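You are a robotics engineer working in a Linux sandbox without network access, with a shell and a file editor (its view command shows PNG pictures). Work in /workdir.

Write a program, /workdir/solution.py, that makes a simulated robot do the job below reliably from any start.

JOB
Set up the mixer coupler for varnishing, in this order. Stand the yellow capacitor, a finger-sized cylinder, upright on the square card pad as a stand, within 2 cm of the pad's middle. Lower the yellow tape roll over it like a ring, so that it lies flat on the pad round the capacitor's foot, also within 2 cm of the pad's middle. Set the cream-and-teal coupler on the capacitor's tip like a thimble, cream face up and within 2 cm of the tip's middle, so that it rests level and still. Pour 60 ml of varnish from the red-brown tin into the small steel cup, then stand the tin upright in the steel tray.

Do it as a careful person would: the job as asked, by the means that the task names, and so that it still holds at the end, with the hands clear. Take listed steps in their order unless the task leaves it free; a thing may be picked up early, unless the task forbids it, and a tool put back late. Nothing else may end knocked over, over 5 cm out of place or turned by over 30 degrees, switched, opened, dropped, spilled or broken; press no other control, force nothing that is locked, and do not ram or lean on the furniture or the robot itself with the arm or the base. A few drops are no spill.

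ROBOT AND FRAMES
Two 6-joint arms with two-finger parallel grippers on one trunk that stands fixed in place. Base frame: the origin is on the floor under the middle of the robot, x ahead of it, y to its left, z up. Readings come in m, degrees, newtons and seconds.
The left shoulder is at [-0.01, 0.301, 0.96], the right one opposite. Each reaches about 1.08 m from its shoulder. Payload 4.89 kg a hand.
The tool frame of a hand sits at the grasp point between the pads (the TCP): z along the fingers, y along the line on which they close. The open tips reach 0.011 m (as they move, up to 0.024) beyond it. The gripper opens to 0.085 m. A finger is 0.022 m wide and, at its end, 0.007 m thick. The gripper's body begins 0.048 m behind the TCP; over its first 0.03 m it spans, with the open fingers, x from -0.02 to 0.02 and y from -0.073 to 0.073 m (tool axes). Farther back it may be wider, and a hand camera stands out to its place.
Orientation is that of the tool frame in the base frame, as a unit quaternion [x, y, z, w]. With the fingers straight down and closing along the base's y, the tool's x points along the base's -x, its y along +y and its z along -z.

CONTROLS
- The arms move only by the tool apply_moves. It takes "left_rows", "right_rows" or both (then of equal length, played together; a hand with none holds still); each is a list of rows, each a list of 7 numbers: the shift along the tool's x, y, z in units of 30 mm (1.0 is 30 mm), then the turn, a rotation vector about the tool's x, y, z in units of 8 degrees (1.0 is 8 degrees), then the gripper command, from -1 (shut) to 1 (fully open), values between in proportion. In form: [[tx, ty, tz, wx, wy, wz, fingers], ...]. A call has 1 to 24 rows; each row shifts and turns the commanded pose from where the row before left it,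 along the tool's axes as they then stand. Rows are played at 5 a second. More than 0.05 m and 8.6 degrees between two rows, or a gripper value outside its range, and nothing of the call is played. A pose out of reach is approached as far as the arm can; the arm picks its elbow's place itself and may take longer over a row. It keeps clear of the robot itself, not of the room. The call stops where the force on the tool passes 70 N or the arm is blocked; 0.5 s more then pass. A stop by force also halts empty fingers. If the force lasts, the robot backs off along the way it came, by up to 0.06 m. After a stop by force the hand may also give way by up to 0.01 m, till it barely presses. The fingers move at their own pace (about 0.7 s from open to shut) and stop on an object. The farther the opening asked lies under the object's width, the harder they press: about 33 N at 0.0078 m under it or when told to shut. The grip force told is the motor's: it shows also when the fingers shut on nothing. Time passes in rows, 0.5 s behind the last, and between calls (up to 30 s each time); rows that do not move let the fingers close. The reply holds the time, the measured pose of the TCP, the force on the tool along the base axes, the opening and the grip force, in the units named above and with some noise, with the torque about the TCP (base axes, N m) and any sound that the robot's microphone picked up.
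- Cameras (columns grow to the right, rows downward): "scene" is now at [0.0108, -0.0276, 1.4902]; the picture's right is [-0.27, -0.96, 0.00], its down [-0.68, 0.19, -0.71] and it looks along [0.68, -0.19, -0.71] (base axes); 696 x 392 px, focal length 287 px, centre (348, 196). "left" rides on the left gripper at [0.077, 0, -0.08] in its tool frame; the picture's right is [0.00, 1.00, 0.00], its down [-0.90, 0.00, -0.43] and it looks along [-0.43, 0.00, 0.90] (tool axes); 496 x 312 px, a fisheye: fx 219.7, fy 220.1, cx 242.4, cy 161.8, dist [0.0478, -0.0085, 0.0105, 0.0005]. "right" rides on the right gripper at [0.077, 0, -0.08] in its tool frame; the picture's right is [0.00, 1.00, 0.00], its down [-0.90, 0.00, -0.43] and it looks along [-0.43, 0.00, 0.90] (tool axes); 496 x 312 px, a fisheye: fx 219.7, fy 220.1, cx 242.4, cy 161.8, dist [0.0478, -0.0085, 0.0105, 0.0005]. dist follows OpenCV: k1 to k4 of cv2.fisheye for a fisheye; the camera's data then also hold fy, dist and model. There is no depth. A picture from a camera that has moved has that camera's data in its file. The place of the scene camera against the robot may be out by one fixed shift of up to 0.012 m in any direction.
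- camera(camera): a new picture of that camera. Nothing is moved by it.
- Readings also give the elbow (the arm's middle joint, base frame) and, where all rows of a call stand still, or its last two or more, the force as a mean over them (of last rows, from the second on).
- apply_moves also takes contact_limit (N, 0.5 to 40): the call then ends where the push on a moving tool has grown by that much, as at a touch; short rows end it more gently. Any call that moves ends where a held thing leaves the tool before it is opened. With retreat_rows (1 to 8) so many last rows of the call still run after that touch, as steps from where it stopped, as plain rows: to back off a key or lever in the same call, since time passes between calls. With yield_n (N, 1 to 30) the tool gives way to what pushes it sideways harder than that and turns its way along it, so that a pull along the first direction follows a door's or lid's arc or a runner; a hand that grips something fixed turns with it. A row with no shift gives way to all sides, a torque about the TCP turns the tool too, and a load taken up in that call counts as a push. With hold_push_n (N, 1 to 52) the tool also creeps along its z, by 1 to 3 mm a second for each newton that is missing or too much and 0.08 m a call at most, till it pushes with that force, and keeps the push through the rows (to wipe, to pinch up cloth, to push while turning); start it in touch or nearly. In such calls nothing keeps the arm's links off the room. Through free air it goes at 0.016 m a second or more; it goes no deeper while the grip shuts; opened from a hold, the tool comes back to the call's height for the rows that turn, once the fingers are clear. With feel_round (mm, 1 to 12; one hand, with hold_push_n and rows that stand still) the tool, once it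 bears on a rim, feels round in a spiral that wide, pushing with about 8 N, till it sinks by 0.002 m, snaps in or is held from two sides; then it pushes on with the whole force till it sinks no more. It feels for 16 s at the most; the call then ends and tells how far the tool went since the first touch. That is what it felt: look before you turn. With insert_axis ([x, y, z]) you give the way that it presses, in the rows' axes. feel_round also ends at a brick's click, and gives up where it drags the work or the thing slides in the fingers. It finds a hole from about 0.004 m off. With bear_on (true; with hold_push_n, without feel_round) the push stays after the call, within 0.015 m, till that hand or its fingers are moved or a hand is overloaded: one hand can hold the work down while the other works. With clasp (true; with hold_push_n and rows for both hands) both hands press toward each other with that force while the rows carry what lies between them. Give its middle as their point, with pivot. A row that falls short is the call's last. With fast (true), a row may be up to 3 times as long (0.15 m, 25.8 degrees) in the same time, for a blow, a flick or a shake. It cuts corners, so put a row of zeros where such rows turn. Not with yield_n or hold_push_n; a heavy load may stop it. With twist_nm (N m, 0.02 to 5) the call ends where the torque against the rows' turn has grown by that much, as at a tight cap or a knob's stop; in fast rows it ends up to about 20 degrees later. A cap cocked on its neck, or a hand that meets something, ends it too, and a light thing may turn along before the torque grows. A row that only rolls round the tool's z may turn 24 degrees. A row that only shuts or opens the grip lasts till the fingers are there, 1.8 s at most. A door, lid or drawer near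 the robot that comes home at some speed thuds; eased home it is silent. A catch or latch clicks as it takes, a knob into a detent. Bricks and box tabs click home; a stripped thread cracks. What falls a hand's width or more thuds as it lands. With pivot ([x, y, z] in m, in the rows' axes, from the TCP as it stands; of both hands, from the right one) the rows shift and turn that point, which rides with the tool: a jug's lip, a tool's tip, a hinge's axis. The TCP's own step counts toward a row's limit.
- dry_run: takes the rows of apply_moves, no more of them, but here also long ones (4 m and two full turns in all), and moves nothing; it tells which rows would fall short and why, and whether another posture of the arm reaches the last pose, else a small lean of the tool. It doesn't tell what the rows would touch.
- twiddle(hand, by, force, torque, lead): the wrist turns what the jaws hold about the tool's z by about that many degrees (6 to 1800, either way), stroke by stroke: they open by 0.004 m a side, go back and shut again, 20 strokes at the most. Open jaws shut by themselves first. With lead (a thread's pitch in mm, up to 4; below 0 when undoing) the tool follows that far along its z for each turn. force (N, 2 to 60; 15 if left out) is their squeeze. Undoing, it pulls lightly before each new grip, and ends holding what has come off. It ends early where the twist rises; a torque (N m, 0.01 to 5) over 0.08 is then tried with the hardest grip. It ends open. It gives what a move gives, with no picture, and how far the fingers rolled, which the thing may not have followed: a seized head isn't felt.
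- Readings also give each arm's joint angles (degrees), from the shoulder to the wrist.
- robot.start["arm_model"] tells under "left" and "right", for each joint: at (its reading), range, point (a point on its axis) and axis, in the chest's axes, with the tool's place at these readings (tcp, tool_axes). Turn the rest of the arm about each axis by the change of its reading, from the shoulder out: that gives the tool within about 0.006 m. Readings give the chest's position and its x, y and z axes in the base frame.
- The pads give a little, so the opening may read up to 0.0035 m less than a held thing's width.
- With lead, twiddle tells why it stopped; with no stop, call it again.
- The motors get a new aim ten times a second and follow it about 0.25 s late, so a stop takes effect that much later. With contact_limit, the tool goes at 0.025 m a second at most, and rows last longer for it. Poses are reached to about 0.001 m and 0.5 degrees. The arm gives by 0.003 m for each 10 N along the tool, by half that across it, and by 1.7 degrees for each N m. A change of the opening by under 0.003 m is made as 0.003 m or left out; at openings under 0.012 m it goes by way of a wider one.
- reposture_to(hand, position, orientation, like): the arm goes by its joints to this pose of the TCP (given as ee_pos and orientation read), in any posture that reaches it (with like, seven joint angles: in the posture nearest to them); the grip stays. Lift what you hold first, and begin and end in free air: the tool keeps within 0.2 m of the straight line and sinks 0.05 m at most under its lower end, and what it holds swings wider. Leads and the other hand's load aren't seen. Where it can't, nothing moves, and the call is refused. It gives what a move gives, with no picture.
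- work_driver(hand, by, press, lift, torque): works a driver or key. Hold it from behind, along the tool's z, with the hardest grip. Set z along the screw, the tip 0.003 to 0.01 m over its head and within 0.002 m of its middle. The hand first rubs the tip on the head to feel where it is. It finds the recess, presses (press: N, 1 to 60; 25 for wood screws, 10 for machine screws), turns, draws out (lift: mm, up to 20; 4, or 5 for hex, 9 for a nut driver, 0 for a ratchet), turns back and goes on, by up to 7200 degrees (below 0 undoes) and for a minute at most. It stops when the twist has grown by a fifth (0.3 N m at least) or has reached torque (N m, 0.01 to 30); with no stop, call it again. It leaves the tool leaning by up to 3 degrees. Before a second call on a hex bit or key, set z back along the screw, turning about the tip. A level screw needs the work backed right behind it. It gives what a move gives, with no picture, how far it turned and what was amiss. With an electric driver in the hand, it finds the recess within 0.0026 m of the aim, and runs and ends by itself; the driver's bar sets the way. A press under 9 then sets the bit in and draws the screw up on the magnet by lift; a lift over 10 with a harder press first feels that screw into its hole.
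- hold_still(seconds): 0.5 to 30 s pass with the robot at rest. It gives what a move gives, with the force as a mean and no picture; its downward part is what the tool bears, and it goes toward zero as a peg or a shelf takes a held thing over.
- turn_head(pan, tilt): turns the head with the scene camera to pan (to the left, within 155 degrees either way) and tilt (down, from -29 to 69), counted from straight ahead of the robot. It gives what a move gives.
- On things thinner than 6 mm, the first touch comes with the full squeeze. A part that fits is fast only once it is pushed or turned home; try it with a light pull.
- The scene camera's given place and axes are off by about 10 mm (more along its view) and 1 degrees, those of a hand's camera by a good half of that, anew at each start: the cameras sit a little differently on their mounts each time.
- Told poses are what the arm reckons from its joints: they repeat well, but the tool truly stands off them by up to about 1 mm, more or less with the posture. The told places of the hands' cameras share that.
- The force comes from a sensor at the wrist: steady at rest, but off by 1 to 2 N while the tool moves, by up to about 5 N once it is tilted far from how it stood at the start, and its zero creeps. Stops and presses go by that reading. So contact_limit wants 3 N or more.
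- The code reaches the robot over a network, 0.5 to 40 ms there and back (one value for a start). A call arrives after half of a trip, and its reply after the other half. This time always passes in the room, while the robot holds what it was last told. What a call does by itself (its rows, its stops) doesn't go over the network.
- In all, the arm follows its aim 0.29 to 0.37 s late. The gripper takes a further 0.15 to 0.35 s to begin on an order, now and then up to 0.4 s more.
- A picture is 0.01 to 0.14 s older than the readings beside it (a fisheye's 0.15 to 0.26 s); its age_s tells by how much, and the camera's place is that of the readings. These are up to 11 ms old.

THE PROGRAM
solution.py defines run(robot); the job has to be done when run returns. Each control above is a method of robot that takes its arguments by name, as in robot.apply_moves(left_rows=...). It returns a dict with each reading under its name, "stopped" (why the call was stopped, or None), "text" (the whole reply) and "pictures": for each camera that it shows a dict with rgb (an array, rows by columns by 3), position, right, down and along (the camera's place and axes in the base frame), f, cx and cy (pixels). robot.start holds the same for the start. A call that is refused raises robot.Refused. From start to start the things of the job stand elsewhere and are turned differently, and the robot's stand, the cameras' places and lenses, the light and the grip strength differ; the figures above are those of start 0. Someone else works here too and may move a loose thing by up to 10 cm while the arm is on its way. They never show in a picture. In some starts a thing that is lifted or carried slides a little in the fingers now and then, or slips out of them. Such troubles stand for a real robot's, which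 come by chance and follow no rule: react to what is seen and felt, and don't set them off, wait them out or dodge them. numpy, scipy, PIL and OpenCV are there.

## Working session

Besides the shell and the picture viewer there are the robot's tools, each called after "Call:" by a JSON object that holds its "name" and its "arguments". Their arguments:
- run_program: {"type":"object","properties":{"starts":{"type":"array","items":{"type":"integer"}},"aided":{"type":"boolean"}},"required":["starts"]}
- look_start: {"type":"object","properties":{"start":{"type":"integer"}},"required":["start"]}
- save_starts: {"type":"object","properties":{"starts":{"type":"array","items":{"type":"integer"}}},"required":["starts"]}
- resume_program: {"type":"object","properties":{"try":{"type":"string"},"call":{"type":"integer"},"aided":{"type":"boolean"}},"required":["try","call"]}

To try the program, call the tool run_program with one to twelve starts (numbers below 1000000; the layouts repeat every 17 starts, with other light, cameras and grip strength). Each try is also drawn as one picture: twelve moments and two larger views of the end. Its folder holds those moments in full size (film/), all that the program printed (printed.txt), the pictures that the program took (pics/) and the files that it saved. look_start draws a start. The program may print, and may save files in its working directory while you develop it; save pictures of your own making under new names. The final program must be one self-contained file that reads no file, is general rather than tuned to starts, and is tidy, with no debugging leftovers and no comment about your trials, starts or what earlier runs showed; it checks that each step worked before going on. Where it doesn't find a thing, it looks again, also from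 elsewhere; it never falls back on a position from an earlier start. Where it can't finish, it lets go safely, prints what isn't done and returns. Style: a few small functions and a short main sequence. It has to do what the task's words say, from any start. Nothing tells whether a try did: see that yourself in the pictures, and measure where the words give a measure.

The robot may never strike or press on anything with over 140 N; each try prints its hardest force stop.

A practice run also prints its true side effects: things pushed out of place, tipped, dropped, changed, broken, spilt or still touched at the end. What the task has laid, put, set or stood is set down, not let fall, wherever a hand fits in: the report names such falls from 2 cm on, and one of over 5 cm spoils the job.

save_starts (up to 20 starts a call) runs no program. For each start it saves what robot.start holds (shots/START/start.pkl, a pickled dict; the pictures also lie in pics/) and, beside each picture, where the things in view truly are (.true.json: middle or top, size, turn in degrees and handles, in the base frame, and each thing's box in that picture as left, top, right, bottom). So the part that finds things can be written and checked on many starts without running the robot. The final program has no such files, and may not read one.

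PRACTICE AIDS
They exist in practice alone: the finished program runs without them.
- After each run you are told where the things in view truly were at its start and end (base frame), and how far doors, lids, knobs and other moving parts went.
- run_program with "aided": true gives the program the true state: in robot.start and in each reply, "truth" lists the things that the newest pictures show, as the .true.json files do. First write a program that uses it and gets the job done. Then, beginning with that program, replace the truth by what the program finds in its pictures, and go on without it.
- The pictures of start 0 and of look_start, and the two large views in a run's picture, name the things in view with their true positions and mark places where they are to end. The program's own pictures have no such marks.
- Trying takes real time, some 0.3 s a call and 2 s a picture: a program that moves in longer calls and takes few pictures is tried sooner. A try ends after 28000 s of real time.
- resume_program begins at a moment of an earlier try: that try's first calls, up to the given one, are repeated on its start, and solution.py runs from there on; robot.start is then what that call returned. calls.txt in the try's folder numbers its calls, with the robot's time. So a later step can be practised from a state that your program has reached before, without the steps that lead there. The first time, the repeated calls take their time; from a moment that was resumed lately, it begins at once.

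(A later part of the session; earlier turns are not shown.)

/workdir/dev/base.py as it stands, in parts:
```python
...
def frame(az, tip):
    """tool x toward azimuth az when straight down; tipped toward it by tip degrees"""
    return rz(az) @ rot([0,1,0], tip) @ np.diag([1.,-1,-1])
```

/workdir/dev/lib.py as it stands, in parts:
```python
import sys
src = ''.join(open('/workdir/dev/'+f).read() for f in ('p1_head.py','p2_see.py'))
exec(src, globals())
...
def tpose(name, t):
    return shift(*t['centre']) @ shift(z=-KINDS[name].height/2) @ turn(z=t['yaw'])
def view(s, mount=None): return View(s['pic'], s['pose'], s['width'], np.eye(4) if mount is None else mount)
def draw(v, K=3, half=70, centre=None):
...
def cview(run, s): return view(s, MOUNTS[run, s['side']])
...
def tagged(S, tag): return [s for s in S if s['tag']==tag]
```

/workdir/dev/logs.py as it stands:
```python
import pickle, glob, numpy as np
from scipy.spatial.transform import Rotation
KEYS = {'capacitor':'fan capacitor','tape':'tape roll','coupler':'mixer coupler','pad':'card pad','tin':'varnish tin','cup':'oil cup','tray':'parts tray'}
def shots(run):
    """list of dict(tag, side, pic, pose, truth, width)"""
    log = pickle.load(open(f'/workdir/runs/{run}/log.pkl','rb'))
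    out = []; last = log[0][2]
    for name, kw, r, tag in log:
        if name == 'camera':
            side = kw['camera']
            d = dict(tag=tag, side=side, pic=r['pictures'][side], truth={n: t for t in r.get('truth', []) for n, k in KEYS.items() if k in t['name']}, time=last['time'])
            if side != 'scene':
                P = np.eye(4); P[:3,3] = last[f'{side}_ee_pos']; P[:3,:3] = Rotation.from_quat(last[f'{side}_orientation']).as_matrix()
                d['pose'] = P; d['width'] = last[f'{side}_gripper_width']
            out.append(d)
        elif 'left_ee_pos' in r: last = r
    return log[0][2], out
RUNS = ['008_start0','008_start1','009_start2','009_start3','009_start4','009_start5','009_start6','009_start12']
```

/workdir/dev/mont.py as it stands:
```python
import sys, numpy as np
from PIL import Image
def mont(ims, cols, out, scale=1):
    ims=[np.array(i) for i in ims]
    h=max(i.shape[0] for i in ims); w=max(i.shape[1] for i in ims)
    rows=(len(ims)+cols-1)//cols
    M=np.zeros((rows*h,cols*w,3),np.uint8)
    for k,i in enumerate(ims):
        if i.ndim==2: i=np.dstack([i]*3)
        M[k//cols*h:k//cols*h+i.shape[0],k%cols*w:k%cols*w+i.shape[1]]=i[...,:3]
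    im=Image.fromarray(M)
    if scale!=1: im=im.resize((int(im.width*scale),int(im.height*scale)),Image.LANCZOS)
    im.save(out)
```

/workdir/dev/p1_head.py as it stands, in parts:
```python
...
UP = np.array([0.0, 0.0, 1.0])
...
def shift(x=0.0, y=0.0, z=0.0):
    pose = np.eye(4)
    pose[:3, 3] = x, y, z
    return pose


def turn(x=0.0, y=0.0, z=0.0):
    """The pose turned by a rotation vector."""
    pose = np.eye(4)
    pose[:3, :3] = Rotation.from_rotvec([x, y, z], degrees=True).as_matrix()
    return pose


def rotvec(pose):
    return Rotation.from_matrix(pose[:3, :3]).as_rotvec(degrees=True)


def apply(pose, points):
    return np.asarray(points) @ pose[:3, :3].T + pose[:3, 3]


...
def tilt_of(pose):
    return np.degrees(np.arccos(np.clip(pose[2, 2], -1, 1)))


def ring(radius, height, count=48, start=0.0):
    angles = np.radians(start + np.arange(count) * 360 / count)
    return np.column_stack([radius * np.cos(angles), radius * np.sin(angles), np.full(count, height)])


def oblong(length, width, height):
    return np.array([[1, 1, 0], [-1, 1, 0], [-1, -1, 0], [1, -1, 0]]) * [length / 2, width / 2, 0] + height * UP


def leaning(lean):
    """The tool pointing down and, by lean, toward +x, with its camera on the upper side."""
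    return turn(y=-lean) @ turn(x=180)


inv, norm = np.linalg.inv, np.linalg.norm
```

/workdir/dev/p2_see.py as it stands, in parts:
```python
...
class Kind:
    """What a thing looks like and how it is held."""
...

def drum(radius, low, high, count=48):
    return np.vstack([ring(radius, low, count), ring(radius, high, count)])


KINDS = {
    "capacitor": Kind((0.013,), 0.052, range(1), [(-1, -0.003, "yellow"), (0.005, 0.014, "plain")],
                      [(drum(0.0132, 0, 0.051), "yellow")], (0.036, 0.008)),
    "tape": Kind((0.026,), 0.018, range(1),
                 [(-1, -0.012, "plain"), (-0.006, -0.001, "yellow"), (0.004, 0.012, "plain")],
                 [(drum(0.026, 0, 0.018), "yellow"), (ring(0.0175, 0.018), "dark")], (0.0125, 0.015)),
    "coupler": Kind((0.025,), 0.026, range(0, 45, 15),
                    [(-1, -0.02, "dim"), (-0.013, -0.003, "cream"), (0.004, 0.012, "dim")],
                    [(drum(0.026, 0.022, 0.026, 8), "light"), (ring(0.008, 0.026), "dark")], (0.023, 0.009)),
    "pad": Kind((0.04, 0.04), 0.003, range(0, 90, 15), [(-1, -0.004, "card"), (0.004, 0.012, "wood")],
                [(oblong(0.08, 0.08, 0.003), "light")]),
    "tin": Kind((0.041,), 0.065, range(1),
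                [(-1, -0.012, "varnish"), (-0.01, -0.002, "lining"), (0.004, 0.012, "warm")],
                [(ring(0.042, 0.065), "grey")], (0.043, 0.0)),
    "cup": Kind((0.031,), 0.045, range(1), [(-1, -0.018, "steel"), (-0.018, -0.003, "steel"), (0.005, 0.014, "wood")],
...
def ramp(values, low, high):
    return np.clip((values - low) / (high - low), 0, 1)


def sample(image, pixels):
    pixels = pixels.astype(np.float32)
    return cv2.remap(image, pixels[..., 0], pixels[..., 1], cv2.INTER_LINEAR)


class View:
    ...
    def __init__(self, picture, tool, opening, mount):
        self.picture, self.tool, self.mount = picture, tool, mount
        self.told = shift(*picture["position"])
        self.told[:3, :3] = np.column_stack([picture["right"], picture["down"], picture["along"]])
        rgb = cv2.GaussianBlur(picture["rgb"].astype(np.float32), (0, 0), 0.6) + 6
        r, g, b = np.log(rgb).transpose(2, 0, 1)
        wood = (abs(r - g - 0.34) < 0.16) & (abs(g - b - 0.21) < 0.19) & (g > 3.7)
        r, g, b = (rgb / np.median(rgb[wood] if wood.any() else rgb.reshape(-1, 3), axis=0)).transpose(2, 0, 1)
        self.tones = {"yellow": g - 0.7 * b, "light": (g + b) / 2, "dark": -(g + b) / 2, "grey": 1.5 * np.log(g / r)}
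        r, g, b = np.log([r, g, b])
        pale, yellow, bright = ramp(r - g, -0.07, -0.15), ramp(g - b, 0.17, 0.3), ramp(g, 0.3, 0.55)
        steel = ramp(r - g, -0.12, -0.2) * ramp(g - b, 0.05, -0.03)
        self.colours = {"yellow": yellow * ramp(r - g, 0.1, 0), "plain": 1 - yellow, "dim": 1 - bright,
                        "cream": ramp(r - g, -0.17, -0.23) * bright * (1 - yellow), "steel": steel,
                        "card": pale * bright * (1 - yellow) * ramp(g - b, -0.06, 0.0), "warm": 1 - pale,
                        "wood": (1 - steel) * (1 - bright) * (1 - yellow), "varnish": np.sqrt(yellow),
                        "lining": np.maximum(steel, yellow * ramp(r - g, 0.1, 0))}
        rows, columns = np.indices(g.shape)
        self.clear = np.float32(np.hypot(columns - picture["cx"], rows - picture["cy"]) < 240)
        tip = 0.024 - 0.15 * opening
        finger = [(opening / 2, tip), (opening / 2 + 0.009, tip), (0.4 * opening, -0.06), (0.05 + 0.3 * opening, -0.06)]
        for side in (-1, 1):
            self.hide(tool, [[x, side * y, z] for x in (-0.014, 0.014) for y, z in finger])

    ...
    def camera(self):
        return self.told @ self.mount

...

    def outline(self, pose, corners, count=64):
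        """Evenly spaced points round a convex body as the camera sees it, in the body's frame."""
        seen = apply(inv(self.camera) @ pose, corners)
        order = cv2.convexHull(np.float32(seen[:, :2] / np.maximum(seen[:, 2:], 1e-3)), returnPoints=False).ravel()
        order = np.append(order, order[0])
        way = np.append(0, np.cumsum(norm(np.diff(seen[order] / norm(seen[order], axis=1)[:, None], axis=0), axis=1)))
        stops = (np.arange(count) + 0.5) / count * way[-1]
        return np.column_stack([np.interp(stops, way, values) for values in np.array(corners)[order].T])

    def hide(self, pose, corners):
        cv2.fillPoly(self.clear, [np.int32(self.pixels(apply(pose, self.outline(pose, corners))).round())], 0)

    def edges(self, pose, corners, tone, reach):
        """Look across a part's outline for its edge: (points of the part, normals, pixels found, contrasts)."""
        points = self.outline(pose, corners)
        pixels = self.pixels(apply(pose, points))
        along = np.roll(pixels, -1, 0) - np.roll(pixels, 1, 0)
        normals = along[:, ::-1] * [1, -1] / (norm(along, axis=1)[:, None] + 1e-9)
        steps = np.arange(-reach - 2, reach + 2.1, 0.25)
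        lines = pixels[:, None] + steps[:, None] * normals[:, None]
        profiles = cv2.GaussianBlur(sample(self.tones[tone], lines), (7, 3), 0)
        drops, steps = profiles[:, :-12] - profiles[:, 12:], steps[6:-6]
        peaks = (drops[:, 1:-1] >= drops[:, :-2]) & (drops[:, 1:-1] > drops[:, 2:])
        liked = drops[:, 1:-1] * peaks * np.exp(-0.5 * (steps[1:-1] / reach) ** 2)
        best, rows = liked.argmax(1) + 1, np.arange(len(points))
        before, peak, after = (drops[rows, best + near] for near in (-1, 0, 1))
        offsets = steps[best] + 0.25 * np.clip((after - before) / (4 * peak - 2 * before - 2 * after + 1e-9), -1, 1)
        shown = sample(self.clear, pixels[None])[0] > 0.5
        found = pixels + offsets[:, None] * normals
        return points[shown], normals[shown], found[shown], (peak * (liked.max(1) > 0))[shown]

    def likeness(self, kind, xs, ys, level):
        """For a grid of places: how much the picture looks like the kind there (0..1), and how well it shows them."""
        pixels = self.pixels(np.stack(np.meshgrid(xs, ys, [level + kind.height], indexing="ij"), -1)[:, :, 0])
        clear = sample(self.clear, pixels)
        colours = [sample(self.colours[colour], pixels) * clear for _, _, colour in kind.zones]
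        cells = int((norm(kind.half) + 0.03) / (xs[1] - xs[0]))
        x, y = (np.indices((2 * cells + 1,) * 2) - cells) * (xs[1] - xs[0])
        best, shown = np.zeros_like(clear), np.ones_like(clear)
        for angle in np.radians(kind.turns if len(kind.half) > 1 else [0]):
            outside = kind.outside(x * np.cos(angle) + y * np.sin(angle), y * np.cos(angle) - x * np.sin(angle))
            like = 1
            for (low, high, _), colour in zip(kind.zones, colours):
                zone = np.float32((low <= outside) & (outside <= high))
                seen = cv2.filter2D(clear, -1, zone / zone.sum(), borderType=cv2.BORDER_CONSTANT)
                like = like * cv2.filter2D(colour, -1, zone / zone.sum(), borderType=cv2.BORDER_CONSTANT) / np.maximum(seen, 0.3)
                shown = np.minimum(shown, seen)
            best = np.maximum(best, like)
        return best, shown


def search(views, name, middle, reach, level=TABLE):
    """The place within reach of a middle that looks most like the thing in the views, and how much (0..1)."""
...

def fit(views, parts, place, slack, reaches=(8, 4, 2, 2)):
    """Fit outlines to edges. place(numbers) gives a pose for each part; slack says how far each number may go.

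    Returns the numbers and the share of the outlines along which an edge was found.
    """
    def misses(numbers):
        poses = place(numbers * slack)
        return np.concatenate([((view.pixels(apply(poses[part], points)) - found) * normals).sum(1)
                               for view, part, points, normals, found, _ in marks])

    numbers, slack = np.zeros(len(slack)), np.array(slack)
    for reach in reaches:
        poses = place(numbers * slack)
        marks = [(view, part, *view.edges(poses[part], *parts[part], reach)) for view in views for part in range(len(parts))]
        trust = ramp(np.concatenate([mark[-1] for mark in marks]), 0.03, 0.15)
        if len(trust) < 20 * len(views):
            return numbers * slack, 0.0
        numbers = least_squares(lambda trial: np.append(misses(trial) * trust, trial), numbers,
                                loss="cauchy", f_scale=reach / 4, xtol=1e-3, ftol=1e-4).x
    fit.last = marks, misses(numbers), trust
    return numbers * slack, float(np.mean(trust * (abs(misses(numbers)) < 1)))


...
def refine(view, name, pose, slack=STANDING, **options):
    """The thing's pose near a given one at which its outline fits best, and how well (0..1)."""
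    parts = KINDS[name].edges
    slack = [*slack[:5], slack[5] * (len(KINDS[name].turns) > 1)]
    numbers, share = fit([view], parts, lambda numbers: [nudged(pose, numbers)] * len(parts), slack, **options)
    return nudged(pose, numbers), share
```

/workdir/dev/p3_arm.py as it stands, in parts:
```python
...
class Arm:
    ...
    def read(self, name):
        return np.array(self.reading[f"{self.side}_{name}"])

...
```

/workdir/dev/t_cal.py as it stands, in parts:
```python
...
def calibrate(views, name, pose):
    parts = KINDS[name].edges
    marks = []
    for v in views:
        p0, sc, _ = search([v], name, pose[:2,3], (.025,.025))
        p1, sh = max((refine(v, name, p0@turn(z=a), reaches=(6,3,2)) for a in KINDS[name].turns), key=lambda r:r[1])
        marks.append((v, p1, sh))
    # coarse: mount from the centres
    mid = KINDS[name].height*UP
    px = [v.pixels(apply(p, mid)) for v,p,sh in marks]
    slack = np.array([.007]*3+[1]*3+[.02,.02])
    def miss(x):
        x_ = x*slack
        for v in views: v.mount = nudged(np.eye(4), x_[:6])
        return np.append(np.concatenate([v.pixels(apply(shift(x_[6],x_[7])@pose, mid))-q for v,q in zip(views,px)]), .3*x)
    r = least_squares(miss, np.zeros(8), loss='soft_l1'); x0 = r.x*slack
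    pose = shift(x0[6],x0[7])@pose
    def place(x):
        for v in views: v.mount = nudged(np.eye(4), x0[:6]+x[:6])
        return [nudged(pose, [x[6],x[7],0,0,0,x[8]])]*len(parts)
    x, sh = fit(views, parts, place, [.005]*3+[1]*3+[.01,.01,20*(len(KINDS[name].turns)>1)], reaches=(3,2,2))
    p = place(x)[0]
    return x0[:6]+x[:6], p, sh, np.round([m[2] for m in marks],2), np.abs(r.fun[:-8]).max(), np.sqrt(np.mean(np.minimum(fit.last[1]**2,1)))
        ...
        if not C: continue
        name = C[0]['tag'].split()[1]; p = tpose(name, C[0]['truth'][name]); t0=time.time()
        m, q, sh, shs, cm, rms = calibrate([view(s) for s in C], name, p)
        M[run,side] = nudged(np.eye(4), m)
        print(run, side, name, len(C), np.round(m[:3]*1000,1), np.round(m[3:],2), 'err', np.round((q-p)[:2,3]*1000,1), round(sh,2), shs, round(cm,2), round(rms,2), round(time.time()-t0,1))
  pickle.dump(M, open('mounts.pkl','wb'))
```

```bash
cd /workdir/dev && python - <<'EOF'
s = open('p2_see.py').read()
s = s.replace("drum(0.0132, 0, 0.051)","drum(0.0134, 0, 0.052)").replace("ring(0.042, 0.065)","drum(0.0426, 0.06, 0.065)").replace('Kind((0.041,)','Kind((0.0425,)')
s = s.replace("drum(0.026, 0.022, 0.026, 8)","drum(0.0268, 0.023, 0.026, 8)").replace("ring(0.008, 0.026)","ring(0.0086, 0.026)").replace("drum(0.026, 0, 0.018)","drum(0.0261, 0, 0.018)").replace("ring(0.0175, 0.018)","ring(0.0173, 0.018)")
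s = s.replace('(oblong(0.08, 0.08, 0.003), "light")','(np.array([[-55, 16, 3], [17, 55, 3], [54, -8, 3], [-22, -56, 3]]) / 1000, "light")').replace("range(0, 90, 15)","range(0, 360, 15)")
open('p2_see.py','w').write(s)
EOF
python t_cal.py | cut -c1-100
cat > t_loc.py <<'EOF'
from lib import *
import collections
def locate(v, n, at, reach=.03):
    p0, sc, _ = search([v], n, at[:2,3], (reach,reach), at[2,3])
    p1, sh = max((refine(v, n, p0@turn(z=a), reaches=(6,3,2)) for a in KINDS[n].turns), key=lambda r:r[1])
    return p0, p1, sc, sh
CASES = [('hover capacitor','capacitor'),('around capacitor','capacitor'),('near capacitor','pad'),('over capacitor','pad'),('placed capacitor','capacitor'),('placed capacitor','pad'),
 ('hover tape','tape'),('around tape','tape'),('near tape','capacitor'),('placed tape','tape'),('placed tape','capacitor'),('hover coupler','coupler'),('around coupler','coupler'),('near coupler','capacitor'),('placed coupler','coupler'),
 ('hover tin','tin'),('behind tin','tin'),('around tin','tin'),('pour35 tin','cup'),('cupend','cup'),('near tin','tray'),('placed tin','tin')]
R = collections.defaultdict(list)
for run in RUNS:
    st,S = shots(run)
    for tag,n in CASES:
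        for s in tagged(S,tag)[:1]:
            if n not in s['truth']: continue
            t = s['truth'][n]; p = tpose(n,t); v = cview(run,s)
            held = tag.split()[-1]
            if tag.split()[0] in ('near','over','pour35') and held in s['truth']:
                h = s['pose'] @ shift(z=KINDS[held].hold[1]) @ inv(leaning(45 if held=='tin' else np.degrees(np.arccos(-s['pose'][2,2])))) @ shift(z=-KINDS[held].hold[0])
                v.hide(h, drum(KINDS[held].half[0]+.003, 0, KINDS[held].height))
            p0, q, sc, sh = locate(v, n, p)
            e = np.round((q-p)[:3,3]*1000,1)
            R[tag,n].append(f'{e[0]:4.1f},{e[1]:4.1f} {1000*norm((p0-p)[:2,3]):2.0f} {sc:.2f} {sh:.2f}')
for k in CASES: print(f'{k[0]:17s}{k[1]:10s}', ' | '.join(R[k]))
EOF
python t_loc.py
```

```text
008_start0 right capacitor 7 [-2.   5.1  1.2] [ 0.18 -0.36  0.5 ] err [-0.4  0.1] 0.94 [0.98 0.89 0.
008_start1 left capacitor 7 [-1.5  2.3 -3.7] [0.02 0.02 0.25] err [-0.6  0.3] 0.93 [0.94 0.12 1.   1
009_start2 left tin 7 [4.  0.6 5.6] [-0.19  0.98 -0.01] err [ 0.9 -0.8] 0.91 [1.   1.   1.   0.95 0.
009_start2 right capacitor 7 [  1.5  -3.2 -11.2] [-0.03 -0.21 -0.14] err [-0.4 -1.5] 0.95 [0.2  0.72
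009_start3 left tin 7 [ 2.2  0.1 -1. ] [-0.4  -0.38  0.15] err [ 0.2 -1.1] 0.95 [1.   1.   1.   1.  
009_start3 right capacitor 7 [4.8 1.3 2.9] [ 0.06 -0.6  -0.33] err [ 0.2 -0.6] 0.95 [1.   0.97 0.97 
009_start4 left tin 7 [-4.4  0.4 -4.7] [-1.07  0.15  0.62] err [-0.4  0.7] 0.98 [1.   1.   1.   1.  
009_start4 right capacitor 7 [ 6.7  1.9 -0.3] [-0.22 -0.36  0.38] err [-0.5 -0.2] 0.95 [1.   0.95 1.
009_start5 right capacitor 7 [-1.6  2.9 -7.4] [-0.23 -0.62 -0.5 ] err [-0.1  0.2] 0.95 [0.92 0.89 0.
009_start6 left tin 7 [-0.8  6.3  3.2] [ 0.37 -0.43 -0.16] err [-0.8  0.4] 0.8 [0.97 0.82 0.81 0.81 
009_start6 right capacitor 7 [-2.8  5.6  6.1] [ 0.95 -0.65  0.03] err [0.1 0.3] 0.95 [1.   1.   0.95
009_start12 left tin 7 [-0.5 -5.2 -0.9] [ 0.41 -0.12  0.16] err [ 0.8 -1.7] 0.93 [0.95 1.   1.   0.8
009_start12 right capacitor 7 [-1.5  0.9 -0.6] [ 0.03 -0.07 -0.03] err [-1.  -0.8] 0.96 [1.   1.   1
hover capacitor  capacitor  -0.5,-0.4  3 0.95 0.89 | -0.1, 0.5  4 0.93 0.83 | -0.5,-1.5  1 0.95 0.88 |  0.5,-1.6  6 0.86 0.98 | -1.2,-0.9  1 0.95 0.94 | -0.2,-0.8  1 0.95 0.95 |  0.0,-0.0  3 0.95 0.91 | -1.0,-1.6  1 0.95 0.88
around capacitor capacitor  -0.6,-1.1  1 0.95 1.00 | -0.8, 0.4  3 0.95 1.00 | 23.9, 8.1 30 0.34 0.14 | -0.2,-1.9  3 0.92 1.00 | -0.6,-1.6  1 0.95 1.00 | -0.2,-1.5  1 0.95 1.00 |  0.1,-1.6  1 0.95 1.00 | -0.9,-2.7  1 0.94 0.97
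near capacitor   pad        -1.2, 0.9  1 0.87 1.00 | -1.1,-0.2  3 0.86 1.00 | -0.1,-0.1  2 0.93 0.89 |  0.3,-0.3  3 0.89 1.00 | -0.5,-0.4  3 0.74 1.00 |  0.7,-0.5  4 0.90 1.00 |  0.1,-0.2  5 0.90 0.91 | -1.1,-0.3  4 0.90 1.00
over capacitor   pad        -1.2, 1.7 10 0.68 1.00 |  3.9,-3.6  7 0.66 0.83 | -3.8, 1.2  7 0.83 0.83 |  0.3,-0.1  6 0.71 1.00 | -0.8,-0.0  8 0.71 1.00 |  0.6, 0.2  8 0.75 1.00 | -2.8, 1.3  7 0.75 0.97 | -1.8, 0.7  8 0.82 0.80
placed capacitor capacitor  -1.4,-1.3  3 0.95 0.77 | -0.5, 0.9  5 0.90 0.70 | -73.0,-73.0 103 0.00 0.00 |  0.1,-1.9  5 0.88 0.91 | -1.4,-1.8  3 0.95 0.92 | -1.0,-1.0  5 0.92 0.77 | -0.1,-1.4  3 0.94 0.74 | -0.2,-2.2  1 0.95 0.70
placed capacitor pad        -1.6, 0.7  1 0.61 0.95 | -1.1, 0.2  8 0.41 0.92 |  0.0, 0.1  4 0.85 0.94 |  0.8,-0.7  4 0.48 0.91 | -0.4,-0.7  6 0.39 0.94 |  0.3,-0.6  4 0.56 0.92 | -0.5,-1.3  4 0.46 0.88 | -0.3,-0.2  2 0.60 0.95
hover tape       tape       -0.9,-0.4  2 0.85 1.00 | -0.4, 0.2  2 0.32 1.00 | -0.4,-0.8  2 0.61 1.00 | -0.0,-1.3  2 0.72 1.00 | -0.5,-1.3  2 0.74 1.00 | -0.2,-1.0  2 0.84 1.00 | -0.4,-0.9  2 0.64 1.00 | -1.3,-1.4  3 0.84 1.00
around tape      tape       -0.6,-0.8  2 0.89 1.00 | -0.8, 0.2  3 0.49 1.00 | -0.9,-0.0  3 0.70 1.00 |  0.0,-1.7  2 0.84 1.00 | -0.0,-1.4  2 0.81 1.00 | -0.3,-1.3  2 0.94 1.00 |  0.2,-1.2  0 0.78 0.92 | -1.4,-2.0  3 0.86 1.00
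near tape        capacitor  -1.1,-0.9  5 0.69 1.00 | -0.4, 1.0  4 0.88 1.00 |  0.4,-0.2  3 0.94 1.00 | -12.8,-2.6  7 0.59 0.10 | -0.5,-1.3  5 0.90 1.00 |  0.1,-0.4  5 0.72 1.00 | -1.0,-1.6  6 0.80 1.00
placed tape      tape       16.4, 6.2 19 0.20 0.12 | 11.3,-1.1 10 0.21 0.12 | 18.6,-18.0 25 0.18 0.07 | -0.5,-1.4  7 0.20 0.78 |  4.7,19.6 22 0.19 0.16 | -1.2,-2.0  6 0.65 0.75 | 16.8, 8.6 23 0.20 0.18
placed tape      capacitor  -1.2,-1.5  3 0.81 0.92 | -9.2, 4.0  9 0.39 0.23 | -4.3, 5.0  5 0.80 0.45 | -0.4,-1.8  7 0.75 0.91 | -0.3,-1.0  3 0.80 0.95 | -0.0,-0.2  3 0.94 0.81 | -1.4,-2.1  7 0.71 0.95
hover coupler    coupler    -0.7,-0.3  1 0.95 1.00 |  0.4, 0.4  1 0.95 1.00 | -1.2,-0.2  1 0.95 1.00 |  0.6,-0.3  1 0.95 1.00 | -0.9,-0.6  1 0.95 1.00 |  0.5, 0.2  3 0.95 1.00 | -1.0,-0.9  1 0.94 1.00
around coupler   coupler    -0.9,-0.5  1 0.95 0.98 | -0.2, 0.4  1 0.95 1.00 | -0.6,-0.4  1 0.92 1.00 | -1.3, 0.1  1 0.95 1.00 | -0.5,-1.1  1 0.91 1.00 |  1.5, 0.4  3 0.94 1.00 | -0.6,-2.0  1 0.90 1.00
near coupler     capacitor  -1.1,-0.6  7 0.75 1.00 | -19.9, 2.0 13 0.39 0.41 | -0.4, 0.3  5 0.87 1.00 | -19.1, 0.3 13 0.41 0.24 | -0.7,-1.3  5 0.83 1.00 |  1.5, 1.1  3 0.94 1.00 | -0.9,-2.3  5 0.81 1.00
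placed coupler   coupler    -0.5, 0.1  1 0.64 1.00 |  0.7, 0.6  3 0.79 1.00 | -0.2,-0.7  1 0.95 1.00 | -0.5, 0.2  3 0.68 1.00 | -0.5,-0.5  3 0.79 1.00 |  1.0, 0.8  3 0.70 1.00 | -1.1,-0.5  4 0.67 1.00
hover tin        tin        -1.2,-1.0  4 0.60 1.00 |  0.4, 0.4  3 0.56 1.00 |  1.6, 0.2  1 0.73 1.00 |  1.5,-0.0  3 0.68 1.00 |  0.1, 1.2  3 0.69 1.00 |  0.7, 1.7  1 0.52 0.95 |  2.2,-0.1  1 0.65 1.00
behind tin       tin        -1.1,-1.5  4 0.56 1.00 | -0.2, 0.2  3 0.54 1.00 |  1.4,-0.2  1 0.54 0.98 |  1.3,-0.4  3 0.60 1.00 |  0.6, 1.7  1 0.56 0.99 |  0.7, 1.3  1 0.44 0.90 |  1.9,-0.7  3 0.62 0.97
around tin       tin        -1.3,-1.2  2 0.53 0.97 | -0.2, 0.4  2 0.55 0.97 |  1.3,-0.0  4 0.47 0.97 |  1.3,-0.4  2 0.53 1.00 |  0.9, 1.6  4 0.53 0.92 |  0.6, 1.3  4 0.48 0.85 |  2.1,-0.5  4 0.55 1.00
pour35 tin       cup        -1.0,-0.3  5 0.79 0.80 | -0.9, 0.5  3 0.92 0.94 |  0.8,-0.3  3 0.92 0.83 |  0.9,-0.7  3 0.92 1.00 | -0.5, 1.4  1 0.92 0.90 | -0.3, 0.8  3 0.91 0.91
cupend           cup        -30.3,-30.9 41 0.10 0.02 |  5.7,-11.6 20 0.06 0.07 | -12.9,-11.2 18 0.07 0.05 |  3.7, 0.1 21 0.05 0.27 |  0.9, 2.1 20 0.05 0.77 |  2.2, 0.2 19 0.06 0.29
near tin         tray       21.9,10.4 40 0.39 0.52 | 30.4,31.9 37 0.36 0.45 | 31.9,31.0 40 0.41 0.40 | 27.4,29.0 40 0.31 0.55 | 28.8,32.2 40 0.24 0.38 | 40.7,18.4 40 0.35 0.52
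placed tin       tin        -19.9,17.6 29 0.03 0.09 | 20.6,-3.2 23 0.02 0.09 | 20.9,-9.8 25 0.05 0.07 | -23.6, 6.8 25 0.04 0.09 |  8.7,-28.4 28 0.02 0.10 | 27.8, 6.5 25 0.02 0.10
```

```bash
cd /workdir/dev && python - <<'EOF'
s = open('p2_see.py').read()
s = s.replace('''def drum(radius, low, high, count=48):
    return np.vstack([ring(radius, low, count), ring(radius, high, count)])''','''def drum(radius, low, high, count=48):
    return np.vstack([ring(radius, height, count, 180 / count) for height in (low, high)])''')
s = s.replace('''        points = self.outline(pose, corners)
        pixels = self.pixels(apply(pose, points))
''','''        points = self.outline(pose, corners)
        pixels = self.pixels(apply(pose, points))
        reach = max(2.0, reach * self.picture["f"] / norm(apply(pose, points.mean(0)) - self.camera[:3, 3]))
''')
s = s.replace("reaches=(8, 4, 2, 2)):","reaches=(0.006, 0.003, 0, 0)):").replace('loss="cauchy", f_scale=reach / 4,','loss="cauchy", f_scale=0.5 + 250 * reach,')
s = s.replace('drum(0.0134, 0, 0.052)','drum(0.0133, 0, 0.0515)')
s = s.replace('[(-1, -0.003, "yellow"), (0.005, 0.014, "plain")]','[(-1, -0.002, "yellow"), (0.003, 0.012, "plain")]')
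open('p2_see.py','w').write(s)
s = open('t_cal.py').read()
s = s.replace("reaches=(6,3,2)","reaches=(.006,.003,0)").replace("reaches=(3,2,2)","reaches=(.003,0,0)")
s = s.replace("[x[6],x[7],0,0,0,x[8]]","[x[6],x[7],x[9],0,0,x[8]]").replace("20*(len(KINDS[name].turns)>1)]","20*(len(KINDS[name].turns)>1),.002]")
s = s.replace("p = tpose(name, C[0]['truth'][name]); t0","C += [s for s in S if s['tag'] in ('hover '+name,'behind '+name)]; p = tpose(name, C[0]['truth'][name]); t0").replace("(q-p)[:2,3]","(q-p)[:3,3]")
open('t_cal.py','w').write(s)
s = open('lib.py').read()
s = s.replace("turn(z=t['yaw'])","turn(z=t['yaw']+22.5*(name=='coupler'))")
s += '''
def nominal(s, held):
    lean = 45 if held=='tin' else np.degrees(np.arccos(-s['pose'][2,2]))
    return shift(z=KINDS[held].hold[1]) @ inv(leaning(lean)) @ shift(z=-KINDS[held].hold[0])
'''
open('lib.py','w').write(s)
EOF
python t_cal.py | cut -c1-110
cat > t_hand.py <<'EOF'
from lib import *
import collections
R = collections.defaultdict(list)
for run in RUNS:
    st,S = shots(run)
    for n in ('capacitor','tape','coupler'):
        for w in ('gripped','lifted','near','over'):
            for s in tagged(S, w+' '+n)[:1]:
                if s['width'] < .02: continue
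                v = cview(run,s); v.clear[:] = 1
                p = s['pose'] @ nominal(s,n); top = shift(z=KINDS[n].height)
                q, sh = refine(v, n, p, slack=(.004,.001,.004,.5,5,2), reaches=(.008,.004,.002,0,0))
                mid = KINDS[n].height/2*UP; t = s['truth'][n]
                d = apply(inv(p), apply(q, mid)) - mid; e = apply(inv(p), t['centre']) - mid
                R[n,w].append('%3.0f%3.0f%3.0f%3.0f/%3.0f%3.0f%3.0f%2d %.2f' % (*d*1000, rotvec(inv(p)@q)[1], *e*1000, t['tilt'], sh))
for k in R: print(f'{k[0][:4]} {k[1]:7s}', ' |'.join(R[k]))
EOF
python t_hand.py
```

```text
008_start0 right capacitor 8 [-2.1  4.4  2.4] [ 0.14 -0.33  0.51] err [-0.4  0.1 -0.6] 0.95 [1.   0.91 0.97 1.
008_start1 left capacitor 8 [-1.5  2.7 -4.9] [-0.02  0.03  0.23] err [-0.6  0.2  2.2] 0.93 [0.95 1.   1.   1. 
009_start2 left tin 9 [4.  0.9 3.7] [-0.33  0.99 -0.17] err [ 0.4 -0.7  1.8] 0.92 [1.   1.   1.   0.94 0.73 0.
009_start2 right capacitor 8 [  1.1  -3.5 -10.7] [-0.07 -0.11 -0.25] err [-0.4 -1.4  0.5] 0.97 [0.19 0.92 1.  
009_start3 left tin 9 [ 1.5  0.7 -2.7] [-0.48 -0.22  0.2 ] err [ 0.4 -1.2  2.1] 0.95 [1.   1.   1.   1.   0.94
009_start3 right capacitor 8 [4.4 0.1 5.4] [ 0.05 -0.53 -0.29] err [ 0.2 -0.6 -1.8] 0.97 [1.   0.97 0.98 1.   
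009_start4 left tin 9 [-4.8  1.8 -5.8] [-0.88  0.24  0.71] err [-0.4  0.7  1.5] 0.99 [1.   1.   1.   1.   0.89
009_start4 right capacitor 8 [7.  0.7 1.2] [-0.34 -0.4   0.28] err [-0.6 -0.2 -1. ] 0.97 [1.   0.95 1.   1.   
009_start5 right capacitor 8 [-1.9  1.9 -5.2] [-0.24 -0.56 -0.46] err [-0.1  0.2 -1.5] 0.97 [0.94 0.98 0.95 1.
009_start6 left tin 9 [-1.6  7.   0.8] [ 0.25 -0.23 -0.16] err [-0.8  0.4  2.6] 0.81 [0.95 0.83 0.81 0.8  0.93
009_start6 right capacitor 8 [-2.9  4.9  6.9] [ 0.83 -0.62 -0.01] err [ 0.1  0.3 -0.1] 0.95 [1.   1.   0.97 1.
009_start12 left tin 9 [-1.  -4.8 -4.2] [0.19 0.02 0.08] err [ 0.2 -1.3  2.7] 0.91 [0.97 1.   1.   0.88 0.75 1
009_start12 right capacitor 8 [-1.8 -0.   1. ] [-0.03  0.   -0.02] err [-0.9 -0.9 -0.9] 0.95 [1.   1.   1.   1
capa gripped  -1  0 -1 -0/ -0 -0 -0 0 0.97 | -1  1  2 -0/ -0  0  1 0 0.97 | -0  0 -3 -0/  1 -0 -0 0 0.97 | -1 -0 -1 -0/ -0 -1  0 0 0.94 | -1 -0 -2 -0/ -0 -0  0 0 0.98 | -1 -0 -0 -1/  0 -0 -0 0 0.94 | -2 -0  0 -0/  0 -0  1 0 0.94
capa lifted   -1  0 -3  0/ -0 -0 -2 0 0.95 | -2  1  2 -0/ -0 -0 -0 0 0.97 | -0  0 -3 -0/  0 -0  0 0 0.97 | -2 -0 -1 -0/ -0 -0  0 0 0.95 | -1 -0 -2 -0/ -0  0  0 0 0.98 | -1 -0 -0 -1/  0 -0 -0 0 0.94 | -2 -0  0 -0/ -0  0  1 0 0.94
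capa near     -1  1 -3 -0/ -1 -0 -3 0 0.95 | -1  1  2 -1/ -0 -0  1 0 0.84 | -0  0 -2 -0/  1 -0 -0 0 0.85 | -2 -0 -2 -0/ -0 -0  0 0 0.97 | -1 -1 -8 -0/  0 -1 -6 1 0.95 | -1 -1 -1 -1/  0 -0 -1 0 0.88 | -2 -0  0 -0/ -0 -0  1 0 0.91
capa over     -0  1 -3 -0/  0 -0 -2 1 0.85 | -1  1  2 -1/ -0  0 -0 0 0.73 | -0  0 -2 -0/  1 -0 -0 0 0.76 | -2 -0 -2 -0/ -0 -0 -0 0 0.78 | -0 -0-10 -0/ -0 -1 -7 0 0.85 | -4 -1 -1  6/ -0  0 -0 0 0.77 | -5 -1 -0  8/ -0 -1  1 0 0.85
tape gripped   0  0  1  0/  1  0  0 0 0.96 | -2  0  3 -2/ -0  0  0 0 1.00 | -1 -1  2 -0/ -0 -0 -0 0 0.98 | -1  0 -1 -0/ -0 -0  0 0 1.00 | -0 -0  1  0/  0  0  1 0 1.00 | -1 -0  0 -0/  0 -1  1 0 0.95 | -2 -0  0 -0/ -0 -1 -1 0 1.00
tape lifted    0  0  1 -0/  1 -0 -0 0 0.95 | -2  1  4 -2/ -0  1  0 0 1.00 | -0 -1  1 -1/ -0  0 -0 0 0.97 | -1  0 -0 -0/ -0  0  0 0 1.00 |  0 -1  1 -0/  0 -0  1 0 1.00 | -1 -1  0 -1/ -0 -0  0 0 0.95 | -2 -1  0 -1/ -1 -0 -0 0 0.98
tape near     -0  1  1  0/  1 -0 -0 0 0.94 | -1  1  4 -2/  0 -0 -0 0 0.94 | -3 -1  2 -3/ -4 -0  0 3 0.96 | -1  0 -1 -0/ -1 -1  0 0 0.98 | -0 -1  1  0/ -0 -1  1 0 0.99 | -2 -0  0 -0/ -0 -1 -0 0 1.00
tape over     -0  0  0 -0/  0  0  0 0 0.96 | -1  1  4 -1/  0 -0  0 0 0.98 | -4 -0  2 -4/ -3  1 -0 3 0.96 | -1 -0 -1  1/ -0 -0  1 0 0.99 | -0 -1  1  1/  1 -0  0 0 0.98 | -2 -1 -0  0/ -1 -1 -0 0 1.00
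coup gripped  -1  0  1  1/  0 -0 -0 0 0.87 | -1  1  3  2/  0  0 -0 0 0.88 | -1 -1  2  3/ -0  0  0 0 0.88 | -0 -0 -1  0/  0  0 -0 0 0.86 | -1 -0  1  1/ -1 -1 -0 0 0.87 | -1 -0  2  1/ -0  0 -0 0 0.87 | -2 -0  1  2/ -0 -1 -0 0 0.88
coup lifted   -0  1  2  1/ -0 -1 -0 0 0.85 | -1  1  3  1/  0  1 -0 0 0.88 | -1 -1  2  2/ -0  0  1 0 0.84 |  0 -0 -0 -0/  0  0  0 0 0.79 | -1 -0  1  1/ -0 -1 -0 0 0.87 | -2 -1  2  1/ -0 -0 -1 0 0.85 | -2 -1 -6 -0/  0 -0 -6 3 0.82
coup near     -0  0  1  1/  0 -0 -0 0 0.87 | -1  1  3  1/  0  0 -0 0 0.83 | -1 -1  1  2/ -0  0  0 0 0.86 | -0 -0 -1  0/ -1 -0 -1 0 0.83 | -1 -1  1  1/ -1 -1 -0 0 0.81 | -2 -1  2  1/  0 -0 -0 0 0.85 | -2 -0 -6 -0/  0 -1 -6 3 0.84
coup over     -1  0  1  1/ -0 -1  0 0 0.86 | -0  1  3  0/  0  1 -0 0 0.81 | -1 -1  2  1/  0  1  0 0 0.85 |  0 -0 -0 -0/ -0 -0  0 0 0.86 | -2 -0  0  2/ -1 -1  0 0 0.83 | -2 -1  1  1/ -0  0 -1 0 0.85 | -2 -0 -7  1/ -0 -0 -7 3 0.88
```

```bash
cd /workdir/dev && python - <<'EOF'
s = open('p2_see.py').read()
a = s.index("    def outline("); b = s.index("    def likeness(")
s = s[:a] + '''    def outline(self, corners, count=64):
        """Evenly spaced points round a convex body as the camera sees it, each as a blend of its corners."""
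        seen = apply(inv(self.camera), corners)
        order = cv2.convexHull(np.float32(seen[:, :2] / np.maximum(seen[:, 2:], 1e-3)), returnPoints=False).ravel()
        order = np.append(order, order[0])
        way = np.append(0, np.cumsum(norm(np.diff(seen[order] / norm(seen[order], axis=1)[:, None], axis=0), axis=1)))
        stops = (np.arange(count) + 0.5) / count * way[-1]
        return np.column_stack([np.interp(stops, way, order == corner) for corner in range(len(corners))])

    def hide(self, corners):
        cv2.fillPoly(self.clear, [np.int32(self.pixels(self.outline(corners) @ corners).round())], 0)

    def edges(self, corners, tone, reach):
        """Look across a body's outline for its edge: (blends of corners, normals, pixels found, contrasts)."""
        blends = self.outline(corners)
        pixels = self.pixels(blends @ corners)
        reach = max(2.0, reach * self.picture["f"] / norm(corners.mean(0) - self.camera[:3, 3]))
        along = np.roll(pixels, -1, 0) - np.roll(pixels, 1, 0)
        normals = along[:, ::-1] * [1, -1] / (norm(along, axis=1)[:, None] + 1e-9)
        steps = np.arange(-reach - 2, reach + 2.1, 0.25)
        lines = pixels[:, None] + steps[:, None] * normals[:, None]
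        profiles = cv2.GaussianBlur(sample(self.tones[tone], lines), (7, 3), 0)
        drops, steps = profiles[:, :-12] - profiles[:, 12:], steps[6:-6]
        peaks = (drops[:, 1:-1] >= drops[:, :-2]) & (drops[:, 1:-1] > drops[:, 2:])
        liked = drops[:, 1:-1] * peaks * np.exp(-0.5 * (steps[1:-1] / reach) ** 2)
        best, rows = liked.argmax(1) + 1, np.arange(len(pixels))
        before, peak, after = (drops[rows, best + near] for near in (-1, 0, 1))
        offsets = steps[best] + 0.25 * np.clip((after - before) / (4 * peak - 2 * before - 2 * after + 1e-9), -1, 1)
        shown = sample(self.clear, pixels[None])[0] > 0.5
        found = pixels + offsets[:, None] * normals
        return blends[shown], normals[shown], found[shown], (peak * (liked.max(1) > 0))[shown]

''' + s[b:]
s = s.replace("self.hide(tool, [[x, side * y, z] for x in (-0.014, 0.014) for y, z in finger])","self.hide(apply(tool, [[x, side * y, z] for x in (-0.014, 0.014) for y, z in finger]))")
s = s.replace('"grey": 1.5 * np.log(g / r)}','"grey": 1.5 * np.log(g / r), "wet": -np.log(b), "wet2": np.log(g/b), "wet3": -b}')
a = s.index("def fit(")
s = s[:a] + '''def fit(views, bodies, slack, reaches=(0.006, 0.003, 0, 0)):
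    """Fit outlines to the edges in the views. bodies(numbers) lists (corners, tone); slack is each number's scale.

    Returns the numbers and the share of the outlines along which an edge was found.
    """
    def misses(scaled):
        parts = bodies(scaled * slack)
        return np.concatenate([((view.pixels(blends @ parts[part][0]) - found) * normals).sum(1)
                               for view, part, blends, normals, found, _ in marks])

    scaled, slack = np.zeros(len(slack)), np.array(slack)
    for reach in reaches:
        parts = bodies(scaled * slack)
        marks = [(view, part, *view.edges(*parts[part], reach)) for view in views for part in range(len(parts))]
        trust = ramp(np.concatenate([mark[-1] for mark in marks]), 0.03, 0.15)
        if len(trust) < 20 * len(views):
            return scaled * slack, 0.0
        scaled = least_squares(lambda trial: np.append(misses(trial) * trust, trial), scaled,
                               loss="cauchy", f_scale=0.5 + 250 * reach, xtol=1e-3, ftol=1e-4).x
    fit.last = marks, misses(scaled), trust
    return scaled * slack, float(np.mean(trust * (abs(misses(scaled)) < 1)))


def nudged(pose, numbers):
    """A pose shifted and turned in its own frame."""
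    return pose @ shift(*numbers[:3]) @ turn(*numbers[3:6])


def placed(kind, pose):
    return [(apply(pose, corners), tone) for corners, tone in kind.edges]


STANDING = (0.01, 0.01, 0.0003, 0, 0, 20)


def refine(view, name, pose, slack=STANDING, **options):
    """The thing's pose near a given one at which its outline fits best, and how well (0..1)."""
    kind = KINDS[name]
    slack = [*slack[:5], slack[5] * (len(kind.turns) > 1)]
    numbers, share = fit([view], lambda numbers: placed(kind, nudged(pose, numbers)), slack, **options)
    return nudged(pose, numbers), share
'''
open('p2_see.py','w').write(s)
s = open('t_cal.py').read()
s = s.replace("return [nudged(pose, [x[6],x[7],x[9],0,0,x[8]])]*len(parts)","return placed(KINDS[name], nudged(pose, [x[6],x[7],x[9],0,0,x[8]]))").replace("fit(views, parts, place,","fit(views, place,").replace("p = place(x)[0]","place(x); p = nudged(pose, [x[6],x[7],x[9],0,0,x[8]])")
open('t_cal.py','w').write(s)
EOF
cat > t_pool.py <<'EOF'
from lib import *
import sys
G = dict(R=.0415, F=.002, tone='wet')
def pool(tin, level):
    up = tin[2,:3]; P = ring(G['R'], 0); slope = up[:2]/max(norm(up[:2]), 1e-6)
    z = (level - P[:,:2]@up[:2])/up[2]
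    P[:,:2] -= np.maximum(-z,0)[:,None]*up[2]/max(norm(up[:2]),1e-6)*slope
    P[:,2] = G['F'] + np.clip(z, 0, .065-G['F'])
    return apply(tin, P)
DISC = np.vstack([ring(np.sqrt(a), 0, 60, 137.5*i)[:,:2] for i,a in enumerate((np.arange(60)+.5)/60)])
def volume(tin, level):
    up = tin[2,:3]
    return 1e6*np.pi*G['R']**2*np.clip((level - G['R']*DISC@up[:2])/up[2], 0, None).mean()
from scipy.optimize import brentq
def level_of(tin, ml): return brentq(lambda l: volume(tin,l)-ml, -.05, .1)
def gauge(v, tin, ml, slack=(.003,.001,.003,1,3,0), reaches=(.006,.003,.0015,0,0)):
    l0 = level_of(tin, ml); c = shift(z=.043)
    pose = lambda x: nudged(tin@c, x)@inv(c)
    x, sh = fit([v], lambda x: placed(KINDS['tin'], pose(x)) + [(pool(pose(x), l0+x[6]), G['tone'])], [*slack, .005], reaches)
    return pose(x), volume(pose(x), l0+x[6]), sh
def first(v, tin):
    return max((gauge(v, tin, ml) for ml in (30,70,110,150)), key=lambda r: r[2])
TAGS = ['gripped','lifted','cupnear','pour0','pour20','pour35','pour42','pour48','pour54','pour59','pour63','back45','back0','near']
def track(run, ims=None):
    st,S = shots(run); out=[]
    if not tagged(S,'back0 tin'): return out
    for w in TAGS:
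        s = tagged(S, w+' tin')[0]; v = cview(run,s); v.clear[:] = 1; v.clear[302:] = 0
        if w == 'gripped':
            H = nominal(s,'tin'); tin, ml, sh = first(v, s['pose']@H); tin, ml, sh = gauge(v, tin, ml)
        else:
            tin = s['pose']@H; up = tin[2,:3]
            full = volume(tin, (.065-G['F'])*up[2]-G['R']*norm(up[:2])+.002)
            tin, ml, sh = gauge(v, tin, min(ml, full))
        H = inv(s['pose'])@tin
        up = tin[2,:3]; over = level_of(tin, ml) - ((.065-G['F'])*up[2]-G['R']*norm(up[:2]))
        out.append((w, ml, sh, tilt_of(tin), s['truth']['tin']['tilt'], over, (apply(tin, .0325*UP)-s['truth']['tin']['centre'])*1000, np.sqrt(np.mean(np.minimum(fit.last[1]**2,1)))))
        if ims is not None and w in ('lifted','pour35','pour59','back45'): ims.append(draw(v,2,120,(242,200)))
    return out
if __name__ == '__main__':
    ims=[]
    for run in RUNS:
        o = track(run, ims)
        if not o: continue
        print(run); print('  ml  ', ' '.join(f'{r[1]:6.1f}' for r in o)); print('  sh  ', ' '.join(f'{r[2]:6.2f}' for r in o)); print('  tilt', ' '.join(f'{r[3]-r[4]:6.1f}' for r in o)); print('  over', ' '.join(f'{r[5]*1000:6.1f}' for r in o))
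    mont(ims[:16],4,'../pics/m.png',.9)
EOF
python t_pool.py
```

```text
Traceback (most recent call last):
  File "/workdir/dev/t_pool.py", line 43, in <module>
    o = track(run, ims)
  File "/workdir/dev/t_pool.py", line 38, in track
    if ims is not None and w in ('lifted','pour35','pour59','back45'): ims.append(draw(v,2,120,(242,200)))
                                                                                  ~~~~^^^^^^^^^^^^^^^^^^^
  File "/workdir/dev/lib.py", line 22, in draw
    c = np.clip(c, 0, [496*K, 312*K])
ValueError: operands could not be broadcast together with shapes (4,) () (2,) 
```

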